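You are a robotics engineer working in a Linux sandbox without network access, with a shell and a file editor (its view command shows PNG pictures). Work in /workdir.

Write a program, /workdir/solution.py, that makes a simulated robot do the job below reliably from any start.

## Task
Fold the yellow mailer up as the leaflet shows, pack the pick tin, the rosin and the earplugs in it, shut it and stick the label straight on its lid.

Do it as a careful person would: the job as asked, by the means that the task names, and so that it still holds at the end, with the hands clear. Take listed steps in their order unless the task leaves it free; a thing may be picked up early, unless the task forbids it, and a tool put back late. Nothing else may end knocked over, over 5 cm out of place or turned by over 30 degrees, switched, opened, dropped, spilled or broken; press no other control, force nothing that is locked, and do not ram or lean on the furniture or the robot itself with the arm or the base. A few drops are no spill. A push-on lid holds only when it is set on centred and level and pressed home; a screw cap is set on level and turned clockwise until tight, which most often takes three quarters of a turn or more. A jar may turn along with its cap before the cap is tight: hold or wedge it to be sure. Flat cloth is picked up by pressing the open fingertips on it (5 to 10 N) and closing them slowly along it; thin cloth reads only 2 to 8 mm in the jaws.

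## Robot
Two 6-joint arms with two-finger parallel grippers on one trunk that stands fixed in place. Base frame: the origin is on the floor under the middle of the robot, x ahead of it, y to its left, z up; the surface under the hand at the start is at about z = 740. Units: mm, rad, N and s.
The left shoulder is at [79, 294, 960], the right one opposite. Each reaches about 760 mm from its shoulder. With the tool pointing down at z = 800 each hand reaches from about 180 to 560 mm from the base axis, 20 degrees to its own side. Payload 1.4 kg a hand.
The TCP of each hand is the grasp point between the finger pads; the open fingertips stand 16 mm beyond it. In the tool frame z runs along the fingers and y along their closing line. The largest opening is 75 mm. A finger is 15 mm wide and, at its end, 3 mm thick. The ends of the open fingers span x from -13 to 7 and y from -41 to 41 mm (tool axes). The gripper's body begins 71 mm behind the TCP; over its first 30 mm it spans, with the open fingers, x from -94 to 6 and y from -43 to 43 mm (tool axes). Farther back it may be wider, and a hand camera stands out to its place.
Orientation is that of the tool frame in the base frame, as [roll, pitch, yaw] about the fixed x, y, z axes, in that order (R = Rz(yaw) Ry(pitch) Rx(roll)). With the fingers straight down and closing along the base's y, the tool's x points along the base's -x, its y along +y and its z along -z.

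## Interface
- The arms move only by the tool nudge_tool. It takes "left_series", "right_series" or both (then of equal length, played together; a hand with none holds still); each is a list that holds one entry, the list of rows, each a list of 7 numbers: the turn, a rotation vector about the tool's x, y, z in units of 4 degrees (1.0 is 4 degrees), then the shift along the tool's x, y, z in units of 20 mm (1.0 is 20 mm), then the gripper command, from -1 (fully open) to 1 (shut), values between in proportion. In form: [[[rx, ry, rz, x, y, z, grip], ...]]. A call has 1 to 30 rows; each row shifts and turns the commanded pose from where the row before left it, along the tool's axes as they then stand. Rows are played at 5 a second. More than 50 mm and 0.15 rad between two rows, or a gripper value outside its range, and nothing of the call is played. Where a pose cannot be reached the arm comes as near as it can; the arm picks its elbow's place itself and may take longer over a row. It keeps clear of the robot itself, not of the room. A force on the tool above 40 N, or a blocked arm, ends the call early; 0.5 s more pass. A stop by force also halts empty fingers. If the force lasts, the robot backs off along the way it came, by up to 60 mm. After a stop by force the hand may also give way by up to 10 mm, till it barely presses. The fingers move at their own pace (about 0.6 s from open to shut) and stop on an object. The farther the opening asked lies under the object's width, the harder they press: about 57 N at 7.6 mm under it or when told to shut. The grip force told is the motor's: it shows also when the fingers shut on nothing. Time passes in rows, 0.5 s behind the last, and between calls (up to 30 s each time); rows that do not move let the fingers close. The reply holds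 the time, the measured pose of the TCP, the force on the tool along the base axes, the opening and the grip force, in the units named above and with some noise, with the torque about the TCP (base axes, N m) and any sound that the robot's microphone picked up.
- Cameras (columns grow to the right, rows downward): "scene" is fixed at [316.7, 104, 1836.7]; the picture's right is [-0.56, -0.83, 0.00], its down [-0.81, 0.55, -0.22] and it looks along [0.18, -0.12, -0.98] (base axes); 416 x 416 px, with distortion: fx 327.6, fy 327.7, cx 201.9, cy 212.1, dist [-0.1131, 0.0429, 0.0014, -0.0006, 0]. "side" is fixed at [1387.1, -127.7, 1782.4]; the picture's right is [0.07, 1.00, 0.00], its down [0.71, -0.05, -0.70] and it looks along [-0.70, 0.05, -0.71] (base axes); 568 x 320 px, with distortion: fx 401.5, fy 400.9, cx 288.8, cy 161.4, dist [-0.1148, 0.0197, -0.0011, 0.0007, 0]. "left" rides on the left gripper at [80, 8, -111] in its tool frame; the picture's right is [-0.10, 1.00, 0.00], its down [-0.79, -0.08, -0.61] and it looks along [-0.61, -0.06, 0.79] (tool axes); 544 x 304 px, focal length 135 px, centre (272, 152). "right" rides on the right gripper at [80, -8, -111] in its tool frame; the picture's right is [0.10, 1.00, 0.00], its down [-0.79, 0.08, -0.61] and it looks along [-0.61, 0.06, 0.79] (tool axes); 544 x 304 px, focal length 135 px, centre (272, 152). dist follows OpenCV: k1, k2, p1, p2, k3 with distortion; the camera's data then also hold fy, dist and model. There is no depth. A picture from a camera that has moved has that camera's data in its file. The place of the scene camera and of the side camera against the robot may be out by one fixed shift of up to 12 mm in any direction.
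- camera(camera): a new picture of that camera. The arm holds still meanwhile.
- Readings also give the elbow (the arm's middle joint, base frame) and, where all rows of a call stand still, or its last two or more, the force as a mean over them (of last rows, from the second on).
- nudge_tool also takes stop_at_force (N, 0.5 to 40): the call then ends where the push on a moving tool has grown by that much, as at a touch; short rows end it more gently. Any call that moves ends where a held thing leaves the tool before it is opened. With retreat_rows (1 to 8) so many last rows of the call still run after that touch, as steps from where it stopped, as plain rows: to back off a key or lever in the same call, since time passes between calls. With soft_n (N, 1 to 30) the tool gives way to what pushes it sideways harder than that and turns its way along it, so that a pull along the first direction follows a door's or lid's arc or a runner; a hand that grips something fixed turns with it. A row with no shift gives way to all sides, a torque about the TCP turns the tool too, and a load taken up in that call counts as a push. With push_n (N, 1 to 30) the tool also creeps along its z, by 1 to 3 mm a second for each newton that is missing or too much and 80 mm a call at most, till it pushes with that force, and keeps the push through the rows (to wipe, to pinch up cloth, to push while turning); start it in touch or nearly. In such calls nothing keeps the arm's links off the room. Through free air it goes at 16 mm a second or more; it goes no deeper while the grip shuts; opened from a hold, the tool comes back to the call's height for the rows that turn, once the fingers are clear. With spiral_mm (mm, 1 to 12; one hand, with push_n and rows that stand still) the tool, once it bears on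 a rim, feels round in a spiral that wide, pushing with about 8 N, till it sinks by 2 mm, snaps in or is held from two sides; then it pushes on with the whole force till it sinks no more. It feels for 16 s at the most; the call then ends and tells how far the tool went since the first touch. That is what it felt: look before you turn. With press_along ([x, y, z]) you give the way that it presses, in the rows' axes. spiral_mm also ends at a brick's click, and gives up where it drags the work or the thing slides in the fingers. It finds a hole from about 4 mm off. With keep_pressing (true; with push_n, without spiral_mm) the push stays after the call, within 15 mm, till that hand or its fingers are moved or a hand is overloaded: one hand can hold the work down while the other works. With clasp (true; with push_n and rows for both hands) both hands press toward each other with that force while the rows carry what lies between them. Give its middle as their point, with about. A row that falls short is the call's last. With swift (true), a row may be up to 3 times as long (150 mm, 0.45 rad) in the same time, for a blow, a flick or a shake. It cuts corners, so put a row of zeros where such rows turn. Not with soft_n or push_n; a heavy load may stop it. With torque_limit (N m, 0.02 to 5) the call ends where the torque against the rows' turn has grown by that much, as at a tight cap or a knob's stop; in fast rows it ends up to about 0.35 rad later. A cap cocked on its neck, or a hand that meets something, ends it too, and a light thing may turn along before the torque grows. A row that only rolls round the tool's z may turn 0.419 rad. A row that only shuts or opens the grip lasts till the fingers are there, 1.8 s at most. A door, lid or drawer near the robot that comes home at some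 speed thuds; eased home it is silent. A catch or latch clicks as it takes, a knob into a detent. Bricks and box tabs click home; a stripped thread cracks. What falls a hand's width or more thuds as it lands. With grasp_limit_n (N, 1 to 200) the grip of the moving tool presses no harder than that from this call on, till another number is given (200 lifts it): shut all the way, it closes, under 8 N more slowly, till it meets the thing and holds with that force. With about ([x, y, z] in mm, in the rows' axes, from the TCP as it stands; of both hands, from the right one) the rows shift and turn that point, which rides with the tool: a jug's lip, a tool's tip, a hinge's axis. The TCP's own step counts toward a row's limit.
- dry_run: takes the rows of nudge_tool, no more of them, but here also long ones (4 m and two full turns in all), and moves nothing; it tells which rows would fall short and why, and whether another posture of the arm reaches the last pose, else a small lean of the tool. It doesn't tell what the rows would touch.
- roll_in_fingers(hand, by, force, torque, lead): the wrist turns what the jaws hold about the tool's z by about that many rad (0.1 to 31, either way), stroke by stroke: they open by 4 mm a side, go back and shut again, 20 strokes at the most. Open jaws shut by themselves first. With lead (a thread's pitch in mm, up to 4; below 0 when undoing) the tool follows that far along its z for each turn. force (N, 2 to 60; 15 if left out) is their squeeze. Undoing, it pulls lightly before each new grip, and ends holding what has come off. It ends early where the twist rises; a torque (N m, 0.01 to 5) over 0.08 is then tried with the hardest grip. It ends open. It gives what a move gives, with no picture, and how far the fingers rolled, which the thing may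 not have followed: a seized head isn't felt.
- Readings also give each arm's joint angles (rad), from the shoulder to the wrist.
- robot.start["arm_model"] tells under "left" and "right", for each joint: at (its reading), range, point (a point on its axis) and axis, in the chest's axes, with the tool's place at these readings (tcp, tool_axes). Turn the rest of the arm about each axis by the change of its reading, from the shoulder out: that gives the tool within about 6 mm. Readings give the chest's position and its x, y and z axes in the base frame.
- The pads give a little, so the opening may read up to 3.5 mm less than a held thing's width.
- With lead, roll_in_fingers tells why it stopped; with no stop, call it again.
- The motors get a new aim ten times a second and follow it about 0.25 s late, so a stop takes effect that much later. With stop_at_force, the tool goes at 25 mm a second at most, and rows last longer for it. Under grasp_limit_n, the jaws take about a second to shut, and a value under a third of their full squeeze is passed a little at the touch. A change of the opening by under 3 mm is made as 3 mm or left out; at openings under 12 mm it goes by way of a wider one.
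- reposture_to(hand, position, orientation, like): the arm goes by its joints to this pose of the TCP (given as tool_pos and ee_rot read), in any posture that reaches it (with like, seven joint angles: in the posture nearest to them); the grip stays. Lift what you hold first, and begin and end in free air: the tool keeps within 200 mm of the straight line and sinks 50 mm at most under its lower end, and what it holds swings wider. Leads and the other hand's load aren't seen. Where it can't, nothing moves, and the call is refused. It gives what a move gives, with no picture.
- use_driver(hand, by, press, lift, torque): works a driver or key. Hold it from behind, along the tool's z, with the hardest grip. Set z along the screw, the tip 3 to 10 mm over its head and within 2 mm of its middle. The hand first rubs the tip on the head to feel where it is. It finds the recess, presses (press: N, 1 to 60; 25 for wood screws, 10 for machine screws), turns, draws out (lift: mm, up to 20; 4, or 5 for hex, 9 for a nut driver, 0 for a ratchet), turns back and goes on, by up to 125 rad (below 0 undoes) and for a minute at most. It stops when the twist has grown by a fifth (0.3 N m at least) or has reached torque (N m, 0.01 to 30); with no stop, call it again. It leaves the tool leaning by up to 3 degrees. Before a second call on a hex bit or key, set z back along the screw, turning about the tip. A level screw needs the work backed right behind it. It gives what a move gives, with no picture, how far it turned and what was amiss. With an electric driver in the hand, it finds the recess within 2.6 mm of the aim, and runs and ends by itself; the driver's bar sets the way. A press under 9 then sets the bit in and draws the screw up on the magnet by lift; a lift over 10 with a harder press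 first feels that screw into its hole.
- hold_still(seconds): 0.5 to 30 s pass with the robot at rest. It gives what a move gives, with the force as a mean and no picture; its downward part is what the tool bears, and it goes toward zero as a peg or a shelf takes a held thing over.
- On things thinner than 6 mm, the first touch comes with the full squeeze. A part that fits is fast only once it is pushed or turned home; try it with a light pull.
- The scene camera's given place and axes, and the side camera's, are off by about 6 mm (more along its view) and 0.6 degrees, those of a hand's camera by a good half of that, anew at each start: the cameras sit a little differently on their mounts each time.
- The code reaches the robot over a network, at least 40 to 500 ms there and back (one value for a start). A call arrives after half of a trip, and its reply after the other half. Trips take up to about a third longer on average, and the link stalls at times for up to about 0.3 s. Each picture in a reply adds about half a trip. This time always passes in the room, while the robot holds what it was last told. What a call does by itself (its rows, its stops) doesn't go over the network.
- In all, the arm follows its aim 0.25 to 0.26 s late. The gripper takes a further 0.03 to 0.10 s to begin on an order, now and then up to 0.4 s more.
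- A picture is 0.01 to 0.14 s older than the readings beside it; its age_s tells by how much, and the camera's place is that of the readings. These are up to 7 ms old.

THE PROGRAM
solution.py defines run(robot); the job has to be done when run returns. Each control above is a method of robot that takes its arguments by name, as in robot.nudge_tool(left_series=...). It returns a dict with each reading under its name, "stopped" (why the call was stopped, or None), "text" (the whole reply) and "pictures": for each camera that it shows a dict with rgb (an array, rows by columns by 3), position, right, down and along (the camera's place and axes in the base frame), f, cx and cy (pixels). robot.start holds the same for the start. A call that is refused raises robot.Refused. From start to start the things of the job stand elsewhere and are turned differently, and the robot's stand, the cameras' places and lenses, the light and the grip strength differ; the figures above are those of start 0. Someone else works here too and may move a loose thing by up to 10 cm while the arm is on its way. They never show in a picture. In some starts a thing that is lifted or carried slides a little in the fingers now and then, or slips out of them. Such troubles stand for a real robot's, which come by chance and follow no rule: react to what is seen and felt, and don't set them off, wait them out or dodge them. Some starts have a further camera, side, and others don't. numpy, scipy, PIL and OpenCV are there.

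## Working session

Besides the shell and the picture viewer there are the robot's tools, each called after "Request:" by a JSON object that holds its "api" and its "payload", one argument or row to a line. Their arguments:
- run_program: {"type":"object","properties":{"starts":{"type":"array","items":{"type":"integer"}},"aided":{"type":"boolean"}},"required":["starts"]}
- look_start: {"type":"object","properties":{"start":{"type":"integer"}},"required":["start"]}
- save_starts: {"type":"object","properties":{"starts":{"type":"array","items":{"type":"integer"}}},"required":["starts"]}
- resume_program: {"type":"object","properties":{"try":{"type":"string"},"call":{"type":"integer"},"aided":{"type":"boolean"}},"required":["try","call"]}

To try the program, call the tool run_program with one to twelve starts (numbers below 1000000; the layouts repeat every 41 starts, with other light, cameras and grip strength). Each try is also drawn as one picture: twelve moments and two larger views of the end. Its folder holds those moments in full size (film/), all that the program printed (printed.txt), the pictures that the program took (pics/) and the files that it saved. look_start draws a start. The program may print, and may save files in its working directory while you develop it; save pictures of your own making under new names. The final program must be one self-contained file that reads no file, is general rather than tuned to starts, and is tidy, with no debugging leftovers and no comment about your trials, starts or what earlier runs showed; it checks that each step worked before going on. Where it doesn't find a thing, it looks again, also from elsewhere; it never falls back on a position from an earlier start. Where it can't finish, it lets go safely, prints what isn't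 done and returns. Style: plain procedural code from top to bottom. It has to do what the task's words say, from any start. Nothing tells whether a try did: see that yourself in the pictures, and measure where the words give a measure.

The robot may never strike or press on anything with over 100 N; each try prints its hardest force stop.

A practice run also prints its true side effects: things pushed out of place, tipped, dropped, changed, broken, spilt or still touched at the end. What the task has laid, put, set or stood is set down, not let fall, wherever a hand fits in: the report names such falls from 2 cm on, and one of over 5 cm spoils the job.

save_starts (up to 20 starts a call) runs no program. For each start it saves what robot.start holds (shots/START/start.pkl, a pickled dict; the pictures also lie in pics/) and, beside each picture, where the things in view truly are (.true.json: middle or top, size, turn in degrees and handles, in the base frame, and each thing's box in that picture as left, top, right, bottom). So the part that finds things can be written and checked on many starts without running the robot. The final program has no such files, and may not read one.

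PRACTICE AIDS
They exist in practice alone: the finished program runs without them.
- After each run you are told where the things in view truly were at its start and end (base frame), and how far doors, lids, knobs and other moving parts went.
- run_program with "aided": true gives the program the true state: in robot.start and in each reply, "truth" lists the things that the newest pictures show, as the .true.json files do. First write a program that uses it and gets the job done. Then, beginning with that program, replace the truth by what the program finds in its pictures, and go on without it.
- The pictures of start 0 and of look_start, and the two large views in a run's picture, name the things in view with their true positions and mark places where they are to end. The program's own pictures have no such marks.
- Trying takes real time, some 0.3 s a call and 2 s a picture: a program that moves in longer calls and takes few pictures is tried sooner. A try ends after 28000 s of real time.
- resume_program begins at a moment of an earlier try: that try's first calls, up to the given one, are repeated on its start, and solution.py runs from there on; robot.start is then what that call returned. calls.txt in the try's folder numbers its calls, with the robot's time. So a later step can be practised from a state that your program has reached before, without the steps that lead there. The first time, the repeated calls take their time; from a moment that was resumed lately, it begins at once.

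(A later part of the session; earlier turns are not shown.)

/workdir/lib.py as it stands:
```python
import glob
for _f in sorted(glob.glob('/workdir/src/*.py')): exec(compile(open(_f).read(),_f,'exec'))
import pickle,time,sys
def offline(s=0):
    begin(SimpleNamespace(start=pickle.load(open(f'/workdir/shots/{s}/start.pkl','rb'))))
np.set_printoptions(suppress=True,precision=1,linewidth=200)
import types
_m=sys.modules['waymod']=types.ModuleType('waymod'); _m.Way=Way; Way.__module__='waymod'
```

```bash
cd /workdir && ls
```

```text
__pycache__
a.txt
b.txt
cal1.pkl
cal1.py
cal2.py
cal3.py
cam.py
chk.py
dev.py
devlib.py
fit0.py
geo.py
hv.py
kin.py
lag.py
lib.py
mont.py
o.sh
pics
reach.py
runs
shots
show.py
sim.py
solution.py
src
start0
t.py
top.py
truth.py
v
```

```bash
cd /workdir && cat src/10_motion.py src/40_fold.py devlib.py
```

```text
"""Fold the mailer, pack it, shut it and label it.

Lengths are in mm, forces in N, angles of poses and creases in degrees.
"""
from collections import namedtuple
from types import SimpleNamespace

import cv2
import numpy as np
from scipy.ndimage import map_coordinates
from scipy.spatial.transform import Rotation

HANDS = ('left', 'right')
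SIDE = {'left': 1, 'right': -1}
OTHER = {'left': 'right', 'right': 'left'}
TABLE = 740.0
UP = np.array([0.0, 0.0, 1.0])

S = SimpleNamespace()  # the robot and all that is known so far


class GiveUp(Exception):
    """A step of the job cannot be done."""


# ---------------------------------------------------------------- geometry

def turn(axis, rad):
    x, y, z = axis
    k = np.array([[0, -z, y], [z, 0, -x], [-y, x, 0]])
    return np.eye(3) + np.sin(rad) * k + (1 - np.cos(rad)) * k @ k


def rot_x(deg):
    return turn((1, 0, 0), np.radians(deg))


def rot_y(deg):
    return turn((0, 1, 0), np.radians(deg))


def rot_z(deg):
    return turn((0, 0, 1), np.radians(deg))


def from_vector(vector):
    size = np.linalg.norm(vector)
    return turn(vector / size, size) if size > 1e-12 else np.eye(3)


def to_vector(rot):
    return Rotation.from_matrix(rot).as_rotvec()


def vec(*values):
    return np.array(values, float)


def unit(vector):
    return vector / np.linalg.norm(vector, axis=-1, keepdims=True).clip(1e-9)


def cos(deg):
    return np.cos(np.radians(deg))


def sin(deg):
    return np.sin(np.radians(deg))


def wrap(deg, period=360):
    return (deg + period / 2) % period - period / 2


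def tool(yaw=0, tilt=0, roll=0, spin=0):
    """Tool pointing down, its fingers tilted ahead and rolled to the left, all turned by yaw."""
    return rot_z(yaw) @ rot_x(roll) @ rot_y(-tilt) @ np.diag([-1.0, 1, -1]) @ rot_z(spin)


# ---------------------------------------------------------------- arms

JOINTS = [0, 1, 3, 4, 5, 6]                         # the readings that belong to real joints
STIFFNESS = vec(80, 80, 80, 10, 10, 10)             # N m / rad
STICTION = vec(4.5, 14, 11, 7, 7.5, 7) / 1000       # rad by which a joint trails its aim
TIP = vec(0, 0, 14)                                 # end of the shut fingers in the tool frame
OPEN, SHUT = 75, 0

Way = namedtuple('Way', 'point rot force tip', defaults=((0, 0, 0), TIP))


def read_arm(hand):
    model = S.reading['arm_model'][hand]
    chest = np.array(S.reading['chest position'])
    return SimpleNamespace(
        at=np.array(model['at'])[JOINTS], limits=np.array(model['range'])[JOINTS],
        points=np.array(model['point'])[JOINTS] + chest, axes=unit(np.array(model['axis'])[JOINTS]),
        tcp=np.array(model['tcp']) + chest, rot=Rotation.from_matrix(np.array(model['tool_axes']).T).as_matrix(),
        offset=np.zeros(6), mount=np.zeros(6), opening=OPEN)


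def forward(hand, q):
    """Place, orientation and Jacobian of the TCP."""
    arm = S.arm[hand]
    rot, shift, points, axes = np.eye(3), np.zeros(3), [], []
    for point, axis, angle in zip(arm.points, arm.axes, q - arm.at):
        points.append(rot @ point + shift)
        axes.append(rot @ axis)
        rot = rot @ turn(axis, angle)
        shift = points[-1] - rot @ point
    tcp = rot @ arm.tcp + shift
    return tcp, rot @ arm.rot, np.vstack([np.cross(axes, tcp - points).T, np.transpose(axes)])


def inverse(hand, tcp, rot, near):
    """Joint angles for a pose, or None where it is out of reach."""
    arm = S.arm[hand]
    low, high = (arm.limits + arm.offset[:, None] + [0.03, -0.03]).T
    weight = vec(1, 1, 1, 200, 200, 200)
    for q in (near, vec(0.5, 0.7, 1.4, 0.7, 1.57, 1.2), vec(0.5, 0.7, 1.4, 0.7, 1.57, -1.2)):
        for _ in range(40):
            here, facing, jacobian = forward(hand, q)
            miss = np.r_[tcp - here, to_vector(rot @ facing.T)] * weight
            if np.linalg.norm(miss) < 0.05:
                return q
            jacobian = jacobian * weight[:, None]
            change = np.linalg.solve(jacobian.T @ jacobian + 25 * np.eye(6), jacobian.T @ miss)
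            q = np.clip(q + change * min(1, 0.4 / np.abs(change).max()), low, high)
    return None


def joints_for(hand, way, near=None):
    near = S.arm[hand].goal if near is None else near
    return inverse(hand, way.point - way.rot @ way.tip, way.rot, near)


def read_joints(hand):
    return np.array(S.reading[hand + '_joint angles'])[JOINTS]


def read_pose(hand):
    return (np.array(S.reading[hand + '_tool_pos']),
            Rotation.from_euler('xyz', S.reading[hand + '_ee_rot']).as_matrix())


def where(hand, tip=TIP):
    """Where a point of the tool really is, and how the tool is turned."""
    tcp, rot, _ = forward(hand, read_joints(hand) + S.arm[hand].offset)
    return Way(tcp + rot @ tip, rot, tip=tip)


def felt(hand):
    return np.array(S.reading.get(hand + '_mean force', S.reading[hand + '_contact_force']))


def opening(hand):
    return S.reading[hand + '_opening']


def take_over(hand):
    """Plan on from where the arm has come to rest."""
    arm = S.arm[hand]
    arm.aim, arm.goal = read_pose(hand), read_joints(hand) + arm.offset
    arm.force, arm.drift = np.zeros(3), np.zeros(6)


def aim_for(hand, q, force, tip):
    """The pose to command so that the soft arm rests at q while its tip pushes with this force."""
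    arm = S.arm[hand]
    arm.drift = np.clip(arm.drift + (q - arm.goal) / 0.004, -1, 1)
    arm.goal, arm.force = q, force
    _, rot, jacobian = forward(hand, q)
    torque = (jacobian[:3].T @ force + jacobian[3:].T @ np.cross(rot @ tip, force)) / 1000
    motors = q - arm.offset + torque / STIFFNESS + arm.drift * STICTION
    return forward(hand, np.clip(motors, *(arm.limits + [0.005, -0.005]).T))[:2]


def plan(hand, ways, step):
    """Aims that lead the tip along straight lines through these ways."""
    arm, aims = S.arm[hand], []
    for way in ways:
        tcp, rot, _ = forward(hand, arm.goal)
        point, force, swing = tcp + rot @ way.tip, arm.force, to_vector(rot.T @ way.rot)
        rows = np.linalg.norm([way.point - point, swing, way.force - force], axis=1) / (step, 0.1, 4)
        rows = max(1, int(np.ceil(rows.max() - 0.02)))
        for share in np.arange(1, rows + 1) / rows:
            between = Way(point + share * (way.point - point), rot @ from_vector(share * swing), tip=way.tip)
            q = joints_for(hand, between)
            if q is None or np.abs(q - arm.goal).max() > 0.7:
                take_over(hand)
                raise GiveUp(f'the {hand} hand cannot reach {np.round(between.point)}')
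            aims.append(aim_for(hand, q, force + share * (way.force - force), way.tip))
    return aims


def rows_to(hand, aims):
    """Rows of nudge_tool that pass through these aims."""
    arm, rows = S.arm[hand], []
    for tcp, rot in aims:
        start, facing = arm.aim
        swing = to_vector(facing.T @ rot)
        parts = int(max(np.linalg.norm(tcp - start) / 49, np.linalg.norm(swing) / 0.147)) + 1
        for part in range(parts):
            shift = (facing @ from_vector(swing * part / parts)).T @ (tcp - start)
            row = np.r_[np.degrees(swing) / 4 / parts, shift / 20 / parts, 1 - 2 * arm.opening / OPEN]
            rows.append(row.tolist())
        arm.aim = (tcp, rot)
    return rows


def play(aims, rest=0, **options):
    """Play the aims of one or both hands; tells whether they were played to their end."""
    rows = {hand: rows_to(hand, aims[hand]) for hand in aims}
    count = max(map(len, rows.values())) + rest
    for hand in rows:
        rows[hand] += rows_to(hand, [S.arm[hand].aim] * (count - len(rows[hand])))
    for first in range(0, count, 30):
        series = {hand + '_series': [rows[hand][first:first + 30]] for hand in rows}
        S.reading = S.robot.nudge_tool(**series, **options)
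        if S.reading['stopped'] or 'out of reach' in S.reading['text']:
            for hand in rows:
                take_over(hand)
            return False
    return True


def move(hand, *ways, step=30, rest=0, jaws=None, **options):
    """Lead the tip along straight lines, by step mm a row."""
    if jaws is not None:
        S.arm[hand].opening = jaws
    return play({hand: plan(hand, ways, step)}, rest, **options)


def plan_swing(hand, ways):
    """Aims that turn all joints evenly from way to way."""
    arm, aims = S.arm[hand], []
    for way in ways:
        start, end = arm.goal, joints_for(hand, way)
        if end is None:
            take_over(hand)
            raise GiveUp(f'the {hand} hand cannot reach {np.round(way.point)}')
        rows = int(np.linalg.norm((end - start) * vec(1.3, 1, 1, 1, 1, 1)) / 0.12) + 1
        aims += [aim_for(hand, start + (end - start) * row / rows, np.zeros(3), TIP) for row in range(1, rows + 1)]
    return aims


def swing(hand, *ways, rest=0, jaws=None):
    """Go through free air."""
    if jaws is not None:
        S.arm[hand].opening = jaws
    return play({hand: plan_swing(hand, ways)}, rest)


def settle(hand, within=1.5):
    """Take up what the joints' friction has left of the last move."""
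    arm = S.arm[hand]
    for _ in range(3):
        miss = arm.goal - arm.offset - read_joints(hand)
        if np.linalg.norm(forward(hand, arm.goal)[0] - where(hand, np.zeros(3)).point) < within:
            return
        off = np.abs(miss) > 0.002
        onward = arm.drift * miss > 0
        drift = np.where(onward, arm.drift + miss / STICTION, 0.9 * np.sign(miss))
        arm.drift = np.where(off, drift, 0).clip(-2.5, 2.5)
        motors = arm.goal - arm.offset + arm.drift * STICTION
        play({hand: [forward(hand, np.clip(motors, *(arm.limits + [0.005, -0.005]).T))[:2]]}, rest=1)


def set_jaws(hand, width, rest=3, **options):
    S.arm[hand].opening = width
    return play({hand: []}, rest, **options)


def wait(seconds):
    S.reading = S.robot.hold_still(seconds=seconds)


def begin(robot):
    S.robot, S.reading = robot, robot.start
    S.arm = {hand: read_arm(hand) for hand in HANDS}
    for hand in HANDS:
        take_over(hand)


# ---------------------------------------------------------------- holding and creasing

def spot(x, y, z=0):
    """The place in the room of a point in the mailer's frame."""
    return vec(S.mailer['x'], S.mailer['y'], TABLE) + rot_z(S.mailer['yaw']) @ (x, y, z)


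def facing(hand, *angles, **named):
    """A hand's orientation in the mailer's frame."""
    return rot_z(S.mailer['yaw']) @ hand_tool(hand, *angles, **named)


def lowest_corner(rot, y=0):
    """The corner of the fingertips that touches first from above."""
    return TIP + (-5 * np.clip(rot[2, 0] / 0.1, -1, 1), y, 0)


def press(hand, point, rot, force, jaws=OPEN):
    """Come down on a flat card and keep pressing on it."""
    way = Way(point, rot, tip=lowest_corner(rot))
    swing(hand, way._replace(point=point + 60 * UP), jaws=jaws)
    move(hand, way._replace(point=point + 10 * UP), step=20)
    move(hand, way, way._replace(force=-3 * UP), step=4)
    move(hand, way._replace(force=-force * UP), rest=1)
    S.arm[hand].pressing = way


def let_go(hand, rise=60):
    way = S.arm[hand].pressing
    move(hand, way._replace(point=where(hand, way.tip).point), rest=1)
    move(hand, way._replace(point=way.point + 10 * UP), way._replace(point=way.point + rise * UP))


def on_arc(name, x, y, angle):
    """With a crease at this angle: a point of its panel, the way out from the crease and the way it folds."""
    rot, shift = unfold({**S.mailer, name: angle})[name[0] if isinstance(name, tuple) else name]
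    return shift + rot @ (x, y, 0), rot @ (*PANELS[name].outward, 0), rot[:, 2]
exec(open('/workdir/lib.py').read())
import traceback,os,copy
D=SimpleNamespace(n=0,log=[],truth={},t0=time.time())
class Wrap:
    def __init__(s,r): s._r=r; s.start=r.start; s.Refused=r.Refused
    def __getattr__(s,k):
        f=getattr(s._r,k)
        def g(**a):
            r=f(**a); D.n+=1
            for t in r.get('truth') or []: D.truth[t['name'].replace('yellow mailer ','')]=t
            if k=='camera':
                D.log.append(dict(n=D.n,cam=a['camera'],pic=r['pictures'][a['camera']],reading={x:y for x,y in S.reading.items() if x not in('pictures','truth','text')},truth=copy.deepcopy(D.truth),arm=copy.deepcopy(S.arm),mailer=dict(getattr(S,'mailer',{})),tag=getattr(D,'tag','')))
            elif k!='dry_run':
                odd=[l for l in r['text'].split('\n') if l and not l.startswith(('left_','right_','time','chest','stops so','stopped in','left joints','right joints','truth'))]
                if odd or r['stopped']: P('  !',D.n,r['stopped'],odd)
            return r
        return g
def P(*a):
    print(*[np.round(x,1).tolist() if isinstance(x,(np.ndarray,float)) else x for x in a],file=D.f); D.f.flush()
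def start(robot,res=None):
    D.f=open('out.txt','w')
    if res:
        run=glob.glob(f'/workdir/runs/{res[0]}*')[0]
        st,D.n,D.truth=pickle.load(open(f'{run}/mark_{res[1]}.pkl','rb')); S.__dict__.update(st); S.robot=Wrap(robot)
    else:
        begin(Wrap(robot))
        for t in robot.start.get('truth') or []: D.truth[t['name'].replace('yellow mailer ','')]=t
def mark(name):
    pickle.dump(({k:v for k,v in S.__dict__.items() if k!='robot'},D.n,D.truth),open(f'mark_{name}.pkl','wb')); P('== mark',name,'call',D.n,'t',round(S.reading['time']),'real',round(time.time()-D.t0))
NAMES={'front':'front wall','back':'back wall','lid':'','tuck':'tuck flap'}
def tname(k):
    if k in('front','back'): return k+' wall'
    if k=='lid': return 'lid'
    return k.replace('outer','outer wall').replace('inner','inner wall').replace('rim','wall top').replace('wing','lid wing')
def T(*ks,truth=None):
    t=truth or D.truth
    return [t.get(tname(k),{}).get('now') for k in ks]
def TM():
    t=D.truth.get('yellow mailer'); return t and (t['centre'],t['yaw']+90,t.get('tilt'))
def sync(*ks):
    for k in ks or CREASES:
        v=T(k)[0]
        if v is not None: S.mailer[k]=v
def rep(h,*a,tip=TIP,ks=()): P(*a,where(h,tip).point,'F',felt(h),'o',opening(h),T(*ks))
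def experiment(f,res=None):
    def run(robot):
        start(robot,res)
        try: f()
        except Exception: P(traceback.format_exc()[-900:])
        finally: pickle.dump(D.log,open('log.pkl','wb')); P('end call',D.n,'real',round(time.time()-D.t0))
    return run
import re
def dry(tg):
    """tg: hand -> list of ways; returns first short row (0-based) or None, and reason"""
    a={}; n=max(map(len,tg.values()))
    for h,W in tg.items():
        p,R=S.arm[h].aim; rows=[]
        for w in W+[W[-1]]*(n-len(W)):
            t=w.point-w.rot@w.tip; rows.append([*(np.degrees(to_vector(R.T@w.rot))/4).tolist(),*(R.T@(t-p)/20).tolist(),1-2*S.arm[h].opening/75]); p,R=t,w.rot
        a[h+'_series']=[rows]
    t=S.robot.dry_run(**a)['text']; m=re.findall(r'\(row (\d+): ([^;]*)',t)
    if not m: return None,''
    m=min(m,key=lambda x:int(x[0])); return int(m[0])-1,m[1]
def keyed(h,keys,a):
    """keys: rows (angle,pitch,yaw,roll)"""
    k=np.array(keys,float); b,y,r=[np.interp(a,k[:,0],k[:,i]) for i in (1,2,3)]; return rot_z(S.mailer['yaw'])@rot_y(-b)@hand_tool(h,y,0,r,0)
def arcs(h,crease,panel,pt,a0,a1,keys,tip,F,extra=(0,0,0),da=3):
    W=[]
    for b in np.linspace(a0,a1,max(2,int(abs(a1-a0)/da)+1)):
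        rot,shift=unfold({**S.mailer,crease:b})[panel]; W.append(Way(shift+rot@pt,keyed(h,keys,b),F*rot[:,2]+rot@extra,tip))
    return W
```

```bash
cd /workdir && cat src/20_vision.py src/30_survey.py
```

```text
# ---------------------------------------------------------------- the mailer
# Its frame: origin on the table under the middle of the bottom, x toward the lid, y to the left.

CARD = 3.0
DEPTH, WIDTH, HEIGHT = 59.0, 103.4, 74.0    # from the middle to the bottom's creases; height of a wall
LID = 115.6                                 # from the lid's crease to that of the tuck flap

Panel = namedtuple('Panel', 'parent crease outward outline')


def cut_blank():
    """The panels of the flat blank, each after the one that it hangs on."""
    def mirrored(half):
        return half + [(x, -y) for x, y in reversed(half)]

    panels = {
        'bottom': Panel(None, None, None, mirrored([(-DEPTH, WIDTH), (DEPTH, WIDTH)])),
        'front': Panel('bottom', (-DEPTH, 0), (-1, 0), mirrored([(-132.5, 11), (-132.5, 100), (-DEPTH, 100)])),
        'back': Panel('bottom', (DEPTH, 0), (1, 0), mirrored([(DEPTH, 100), (132.7, 100)])),
        'lid': Panel('back', (132.7, 0), (1, 0), mirrored([(132.7, 92), (248.3, 92)])),
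        'tuck': Panel('lid', (248.3, 0), (1, 0), mirrored([(248.3, 87), (296, 87), (310, 81), (315, 68)]))}
    ear = [(62, 100), (62, 151), (66, 155), (115, 155), (128.5, 131), (131, 100)]
    wing = [(137, 92), (139.5, 108), (149, 125), (165, 142), (184, 156), (219, 156), (241, 92)]
    for hand, side in SIDE.items():
        for name, parent, outline in (
                ('front ear', 'front', [(-x, y) for x, y in ear]), ('back ear', 'back', ear), ('wing', 'lid', wing),
                ('outer', 'bottom', [(-60, WIDTH), (-60, 177.4), (60, 177.4), (60, WIDTH)]),
                ('rim', hand + ' outer', [(-58, 177.4), (-58, 184.1), (58, 184.1), (58, 177.4)]),
                ('inner', hand + ' rim', [(-56, 184.1), (-53.5, 257), (53.5, 257), (56, 184.1)])):
            outline = [(x, side * y) for x, y in outline]
            panels[f'{hand} {name}'] = Panel(parent, (0, outline[0][1]), (0, side), outline)
    return panels


PANELS = cut_blank()
CREASES = list(PANELS)[1:]


def flat_mailer(x, y, yaw):
    return {'x': x, 'y': y, 'yaw': yaw, **dict.fromkeys(CREASES, 0.0)}


def unfold(mailer):
    """For each panel, the turn and shift that take its place in the blank to its place in the room."""
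    frames = {'bottom': (rot_z(mailer['yaw']), vec(mailer['x'], mailer['y'], TABLE + CARD / 2))}
    for name in CREASES:
        panel = PANELS[name]
        rot, shift = frames[panel.parent]
        bend = turn((panel.outward[1], -panel.outward[0], 0), np.radians(mailer[name]))
        pivot = vec(*panel.crease, 0)
        frames[name] = rot @ bend, shift + rot @ (pivot - bend @ pivot)
    return frames


def on_panel(name, x, y, z=0, mailer=None):
    """The place in the room of a point of the blank; z is its height over the card's middle."""
    rot, shift = unfold(mailer or S.mailer)[name]
    return shift + rot @ (x, y, z)


def edge_samples():
    """Points along the panels' edges: panel number, place in the blank, direction out of the panel."""
    numbers, points, normals = [], [], []
    for number, panel in enumerate(PANELS.values()):
        corners = np.array(panel.outline, float)
        for start, end in zip(corners, np.roll(corners, -1, axis=0)):
            length = np.linalg.norm(end - start)
            normal = vec(end[1] - start[1], start[0] - end[0]) / length
            normal *= np.sign(normal @ (start - corners.mean(axis=0)))
            count = int(length / 6) if length > 12 and abs(start[0] + 132.5) + abs(length - 22) > 1 else 0
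            for share in (np.arange(count) + 0.5) / max(count, 1):
                numbers.append(number)
                points.append([*(start + share * (end - start)), 0])
                normals.append([*normal, 0])
    return np.array(numbers), np.array(points), np.array(normals)


EDGE_PANEL, EDGE_POINT, EDGE_NORMAL = edge_samples()


def placed(mailer, numbers, points):
    rots, shifts = map(np.array, zip(*unfold(mailer).values()))
    return np.einsum('nij,nj->ni', rots[numbers], points) + shifts[numbers]


def card_hits(mailer, origin, targets):
    """For rays from origin through the targets, the share of the way at which each panel is met."""
    hits = np.full((len(PANELS), len(targets)), np.inf)
    for number, (name, (rot, shift)) in enumerate(unfold(mailer).items()):
        start, way = (origin - shift) @ rot, (targets - origin) @ rot
        share = -start[2] / np.where(np.abs(way[:, 2]) < 1e-9, 1e-9, way[:, 2])
        corners = np.array(PANELS[name].outline, float)
        sides = np.roll(corners, -1, axis=0) - corners
        offsets = (start[:2] + share[:, None] * way[:, :2])[:, None] - corners
        cross = sides[:, 0] * offsets[..., 1] - sides[:, 1] * offsets[..., 0]
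        inside = ((cross >= 0).all(axis=1) | (cross <= 0).all(axis=1)) & (share > 0)
        hits[number, inside] = share[inside]
    return hits


# ---------------------------------------------------------------- pictures

def develop(camera, picture):
    """A picture with its camera's data and with maps of brightness and of yellow."""
    view = SimpleNamespace(camera=camera, rgb=picture['rgb'].astype(np.float32), lens=picture.get('dist'),
                           focus=vec(picture['f'], picture.get('fy', picture['f'])),
                           centre=vec(picture['cx'], picture['cy']))
    axes = np.array([picture['right'], picture['down'], picture['along']]).T
    view.place, view.axes = np.array(picture['position']), Rotation.from_matrix(axes).as_matrix()
    red, green, blue = np.moveaxis(view.rgb, 2, 0)
    view.bright, view.chroma = (red + green) / 2, (red + green) / 2 - blue
    view.yellow = (view.chroma > 0.5 * view.bright + 5) & (green > 0.6 * red) & (green < 1.1 * red)
    if camera in HANDS:
        tcp, rot = read_pose(camera)
        view.joints, view.seat = read_joints(camera), (rot.T @ (view.place - tcp), rot.T @ view.axes)
        view.place, view.axes = camera_pose(view, S.arm[camera].offset, S.arm[camera].mount)
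    return view


def camera_pose(view, offset, mount):
    tcp, rot, _ = forward(view.camera, view.joints + offset)
    return tcp + rot @ (view.seat[0] + mount[:3]), rot @ from_vector(mount[3:]) @ view.seat[1]


def snap(camera):
    return develop(camera, S.robot.camera(camera=camera)['pictures'][camera])


def project(view, points, pose=None):
    place, axes = pose or (view.place, view.axes)
    local = (points - place) @ axes
    flat = local[..., :2] / np.maximum(local[..., 2:], 1e-3)
    if view.lens is not None:
        square = np.minimum((flat ** 2).sum(axis=-1, keepdims=True), 1.5)
        flat = flat * (1 + view.lens[0] * square + view.lens[1] * square ** 2)
    return (flat * view.focus + view.centre).clip(-5000, 5000)


def sample(image, pixels):
    return map_coordinates(image, [pixels[..., 1], pixels[..., 0]], output=np.float32, order=1, cval=np.nan)


def least_squares(residual, start, spread, scale, rounds=4):
    """Robust fit of parameters that are known to lie near zero by about spread; also gives their doubt."""
    values = start
    for _ in range(rounds):
        miss = residual(values)
        slope = np.array([residual(values + step) - miss for step in np.diag(spread * 1e-3)]).T * 1e3
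        weight = 1 / (1 + (miss / scale) ** 2) / scale ** 2
        normal = slope.T @ (slope * weight[:, None]) + np.eye(len(values))
        values = values - spread * np.linalg.solve(normal, slope.T @ (weight * miss) + values / spread)
    return values, spread * np.sqrt(np.diag(np.linalg.inv(normal)))


def outline_in(view, mailer, pose=None):
    """The mailer's visible edge points: their numbers, places in the blank, pixels, outward directions
    in the picture, and whether more card lies behind them."""
    place, axes = pose or (view.place, view.axes)
    middle = placed(mailer, EDGE_PANEL, EDGE_POINT)
    out, up = (placed(mailer, EDGE_PANEL, EDGE_POINT + way) - middle for way in (EDGE_NORMAL, UP))
    along = np.cross(out, up)
    across = unit(np.cross(along, middle - place))
    across *= np.sign((across * out).sum(axis=1))[:, None]
    lift = np.sign(((place - middle) * up).sum(axis=1))[:, None] * CARD / 2
    points = middle + up * lift
    pixels = project(view, points, pose)
    tangent = unit(project(view, points + along, pose) - pixels)
    normal = project(view, points + across, pose) - pixels
    normal = unit(normal - tangent * (normal * tangent).sum(axis=1)[:, None])
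    distance = np.linalg.norm(points - place, axis=1)
    hidden = (card_hits(mailer, place, points) < 1 - 6 / distance).any(axis=0)
    beyond = card_hits(mailer, place, points + across * (2 + distance[:, None] / 100)).min(axis=0)
    height, width = view.bright.shape
    keep = (~hidden & (np.abs(beyond - 1) * distance > 8) & ((points - place) @ axes[:, 2] > 20)
            & (pixels > 3).all(axis=1) & (pixels < (width - 4, height - 4)).all(axis=1))
    return EDGE_PANEL[keep], (EDGE_POINT + UP * lift)[keep], pixels[keep], normal[keep], np.isfinite(beyond[keep])


def match_outline(view, mailer, reach, pose=None):
    """Find the mailer's silhouette within reach pixels of where it is expected."""
    numbers, points, pixels, normals, backed = outline_in(view, mailer, pose)
    steps = np.arange(-reach - 2, reach + 3.1, 0.5)
    lines = pixels[:, None] + normals[:, None] * steps[:, None]
    chroma, bright = sample(view.chroma, lines), sample(view.bright, lines)
    yellow = sample(view.yellow, lines) > 0.5
    border = yellow[:, :-10] & ~yellow[:, 10:] & (bright[:, 10:] > 0.4 * bright[:, :-10])
    fall = np.nan_to_num(chroma[:, 3:-7] - chroma[:, 5:-5]).clip(0)
    best = (fall * border / (1 + (steps[4:-6] / reach) ** 2)).argmax(axis=1)
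    weight = fall ** 2 * (np.abs(np.arange(fall.shape[1]) - best[:, None]) <= 2)
    shift = (weight * steps[4:-6]).sum(axis=1) / (weight.sum(axis=1) + 1e-9)
    good = ~backed & ((fall * border).max(axis=1) > 8)
    return numbers[good], points[good], (pixels + normals * shift[:, None])[good], normals[good]


def fit_camera(view, mailer):
    """Where the camera must be for its picture to show this mailer; None if it does not."""
    def moved(change):
        return view.place + change[:3], from_vector(change[3:]) @ view.axes

    def residual(change):
        return ((project(view, points, moved(change)) - pixels) * normals).sum(axis=1)

    change = np.zeros(6)
    for reach in (20, 12, 7, 4, 2.5):
        numbers, points, pixels, normals = match_outline(view, mailer, reach, moved(change))
        if len(points) < 50:
            return None
        points = placed(mailer, numbers, points)
        change, _ = least_squares(residual, change, vec(30, 30, 30, 0.1, 0.1, 0.1), reach / 4)
    return moved(change) if np.median(np.abs(residual(change))) < 0.6 else None


def top_view(view, image, height, step):
    """An image laid out on the plane at this height: rows along x from 0, columns along y from -700."""
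    x, y = np.meshgrid(np.arange(0, 900, step), np.arange(-700, 700, step), indexing='ij')
    return sample(image, project(view, np.dstack([x, y, np.full(x.shape, height)])))


def find_blank(views):
    """The rough place of the flat blank, and how well it fits there."""
    step, half = 5, 72
    votes = sum(np.nan_to_num(top_view(view, np.where(view.yellow, 1, -1.0 * (view.bright > 60)), TABLE, step))
                for view in views)
    votes = cv2.copyMakeBorder(np.sign(votes).astype(np.float32), half, half, half, half, cv2.BORDER_CONSTANT)
    best = (-1, None)
    for yaw in range(-180, 180, 3):
        shape = np.zeros((2 * half + 1, 2 * half + 1), np.float32)
        for panel in PANELS.values():
            corners = (np.array(panel.outline) @ rot_z(yaw)[:2, :2].T)[:, ::-1] / step + half
            cv2.fillPoly(shape, [np.round(corners).astype(np.int32)], 1)
        pattern = 2 * shape - cv2.dilate(shape, np.ones((11, 11)))
        _, score, _, (column, row) = cv2.minMaxLoc(cv2.matchTemplate(votes, pattern, cv2.TM_CCORR))
        if score / np.abs(pattern).sum() > best[0]:
            best = score / np.abs(pattern).sum(), flat_mailer(row * step, column * step - 700, yaw)
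    return best


def fit_arms(views, mailer):
    """Find the joints' zero errors and the cameras' seats from views of the flat blank.
    Gives the blank's place and the share of the views that agree."""
    def residual(values):
        shift, misses = vec(*values[24:26], 0), []
        for view, (place, axes) in seen:
            own = values[:12] if view.camera == 'left' else values[12:24]
            model, facing = camera_pose(view, own[:6], own[6:])
            place, axes = middle + shift + rot_z(values[26]) @ (place - middle), rot_z(values[26]) @ axes
            misses += [place - model + 170 * (axes - facing)[:, 2], 250 * to_vector(axes @ facing.T)]
        return np.concatenate(misses)

    middle = vec(mailer['x'], mailer['y'], 0)
    seen = [(view, pose) for view in views if (pose := fit_camera(view, mailer))]
    if min(sum(view.camera == hand for view, _ in seen) for hand in HANDS) < 4:
        return mailer, 0
    own = [0.02, 0.015, 0.015, 0.03, 0.03, 0.03, 2, 2, 2, 0.007, 0.007, 0.007]
    values, spread = np.zeros(27), vec(*own, *own, 30, 30, 5)
    for scale in (20, 5, 1.5):
        values, _ = least_squares(residual, values, spread, scale, rounds=2)
    for hand, own in zip(HANDS, (values[:12], values[12:24])):
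        S.arm[hand].goal = S.arm[hand].goal + own[:6] - S.arm[hand].offset
        S.arm[hand].offset, S.arm[hand].mount = own[:6], own[6:]
    agree = np.mean(np.abs(residual(values)).reshape(-1, 6).max(axis=1) < 6)
    return flat_mailer(*(vec(mailer['x'], mailer['y'], mailer['yaw']) + values[24:])), agree


def track(views, creases=(), reaches=(14, 8, 4, 2.5), mailer=None):
    """Fit the mailer's place and these creases to the views. Gives the fit and the doubt of each value."""
    def changed(values):
        return {**mailer, **{name: mailer[name] + value for name, value in zip(names, values)}}

    def residual(values):
        state = changed(values)
        return np.concatenate([((project(view, placed(state, numbers, points)) - pixels) * normals).sum(axis=1)
                               for view, (numbers, points, pixels, normals) in zip(views, matches)])

    mailer, names = mailer or S.mailer, ['x', 'y', 'yaw', *creases]
    values, spread = np.zeros(len(names)), vec(8, 8, 3, *[6] * len(creases))
    for reach in reaches:
        matches = [match_outline(view, changed(values), reach) for view in views]
        values, doubt = least_squares(residual, values, spread, max(1, reach / 3), rounds=2)
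    return changed(values), dict(zip(names, doubt))


# ---------------------------------------------------------------- getting one's bearings

EYE, GAZE = vec(80, 0, -111), vec(-0.61, 0, 0.79)   # a hand camera's place and axis in the tool frame


def hand_tool(hand, yaw=0, tilt=0, roll=0, spin=0):
    """The orientation for the left hand, or its mirror image for the right."""
    side = SIDE[hand]
    return tool(side * yaw, tilt, side * roll, side * spin)


def home(hand):
    return Way(vec(260, SIDE[hand] * 330, 960), hand_tool(hand, 0, 10))


def looking_at(target, rot, distance):
    return Way(np.array(target, float), rot, tip=EYE + distance * GAZE)


def look(hand, way):
    swing(hand, way, rest=1)
    return snap(hand)


def survey():
    """Find the blank and learn from it how far each arm is from where it reads."""
    for attempt in range(4):
        play({hand: plan_swing(hand, [home(hand)]) for hand in HANDS})
        views = [snap('scene')] * (attempt > 0)
        for hand in HANDS:
            views.append(look(hand, Way(vec(330, SIDE[hand] * (170 - 30 * attempt), 960), hand_tool(hand, -25))))
            swing(hand, home(hand))
        score, mailer = find_blank(views)
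        if score < 0.45:
            continue
        target, views = on_panel('bottom', 30, 0, mailer=mailer), []
        for hand in HANDS:
            for *angles, aside in ((-30, 0, 0, 0, 0), (-20, 10, 0, 70, 0), (-20, 15, -30, 90, 60), (0, 10, -45, 0, -40),
                                   (-40, 30, 0, -30, 0), (-30, 10, 0, -80, 0), (-30, -15, 0, 0, 100)):
                rot = hand_tool(hand, *angles)
                distance = (TABLE + 95 - target[2] + (rot @ (EYE - TIP))[2]) / -(rot @ GAZE)[2]
                for nearer in (0, 50, 100, 150):
                    way = looking_at(target + (0, SIDE[hand] * (aside + nearer), 0), rot, min(distance, 330))
                    way = way._replace(point=way.point + UP * max(0, distance - 330) * -(rot @ GAZE)[2])
                    if joints_for(hand, way) is not None:
                        views.append(look(hand, way))
                        break
            swing(hand, home(hand))
        S.mailer, agree = fit_arms(views, mailer)
        if agree > 0.85:
            return
    raise GiveUp('the flat mailer was not found')
```

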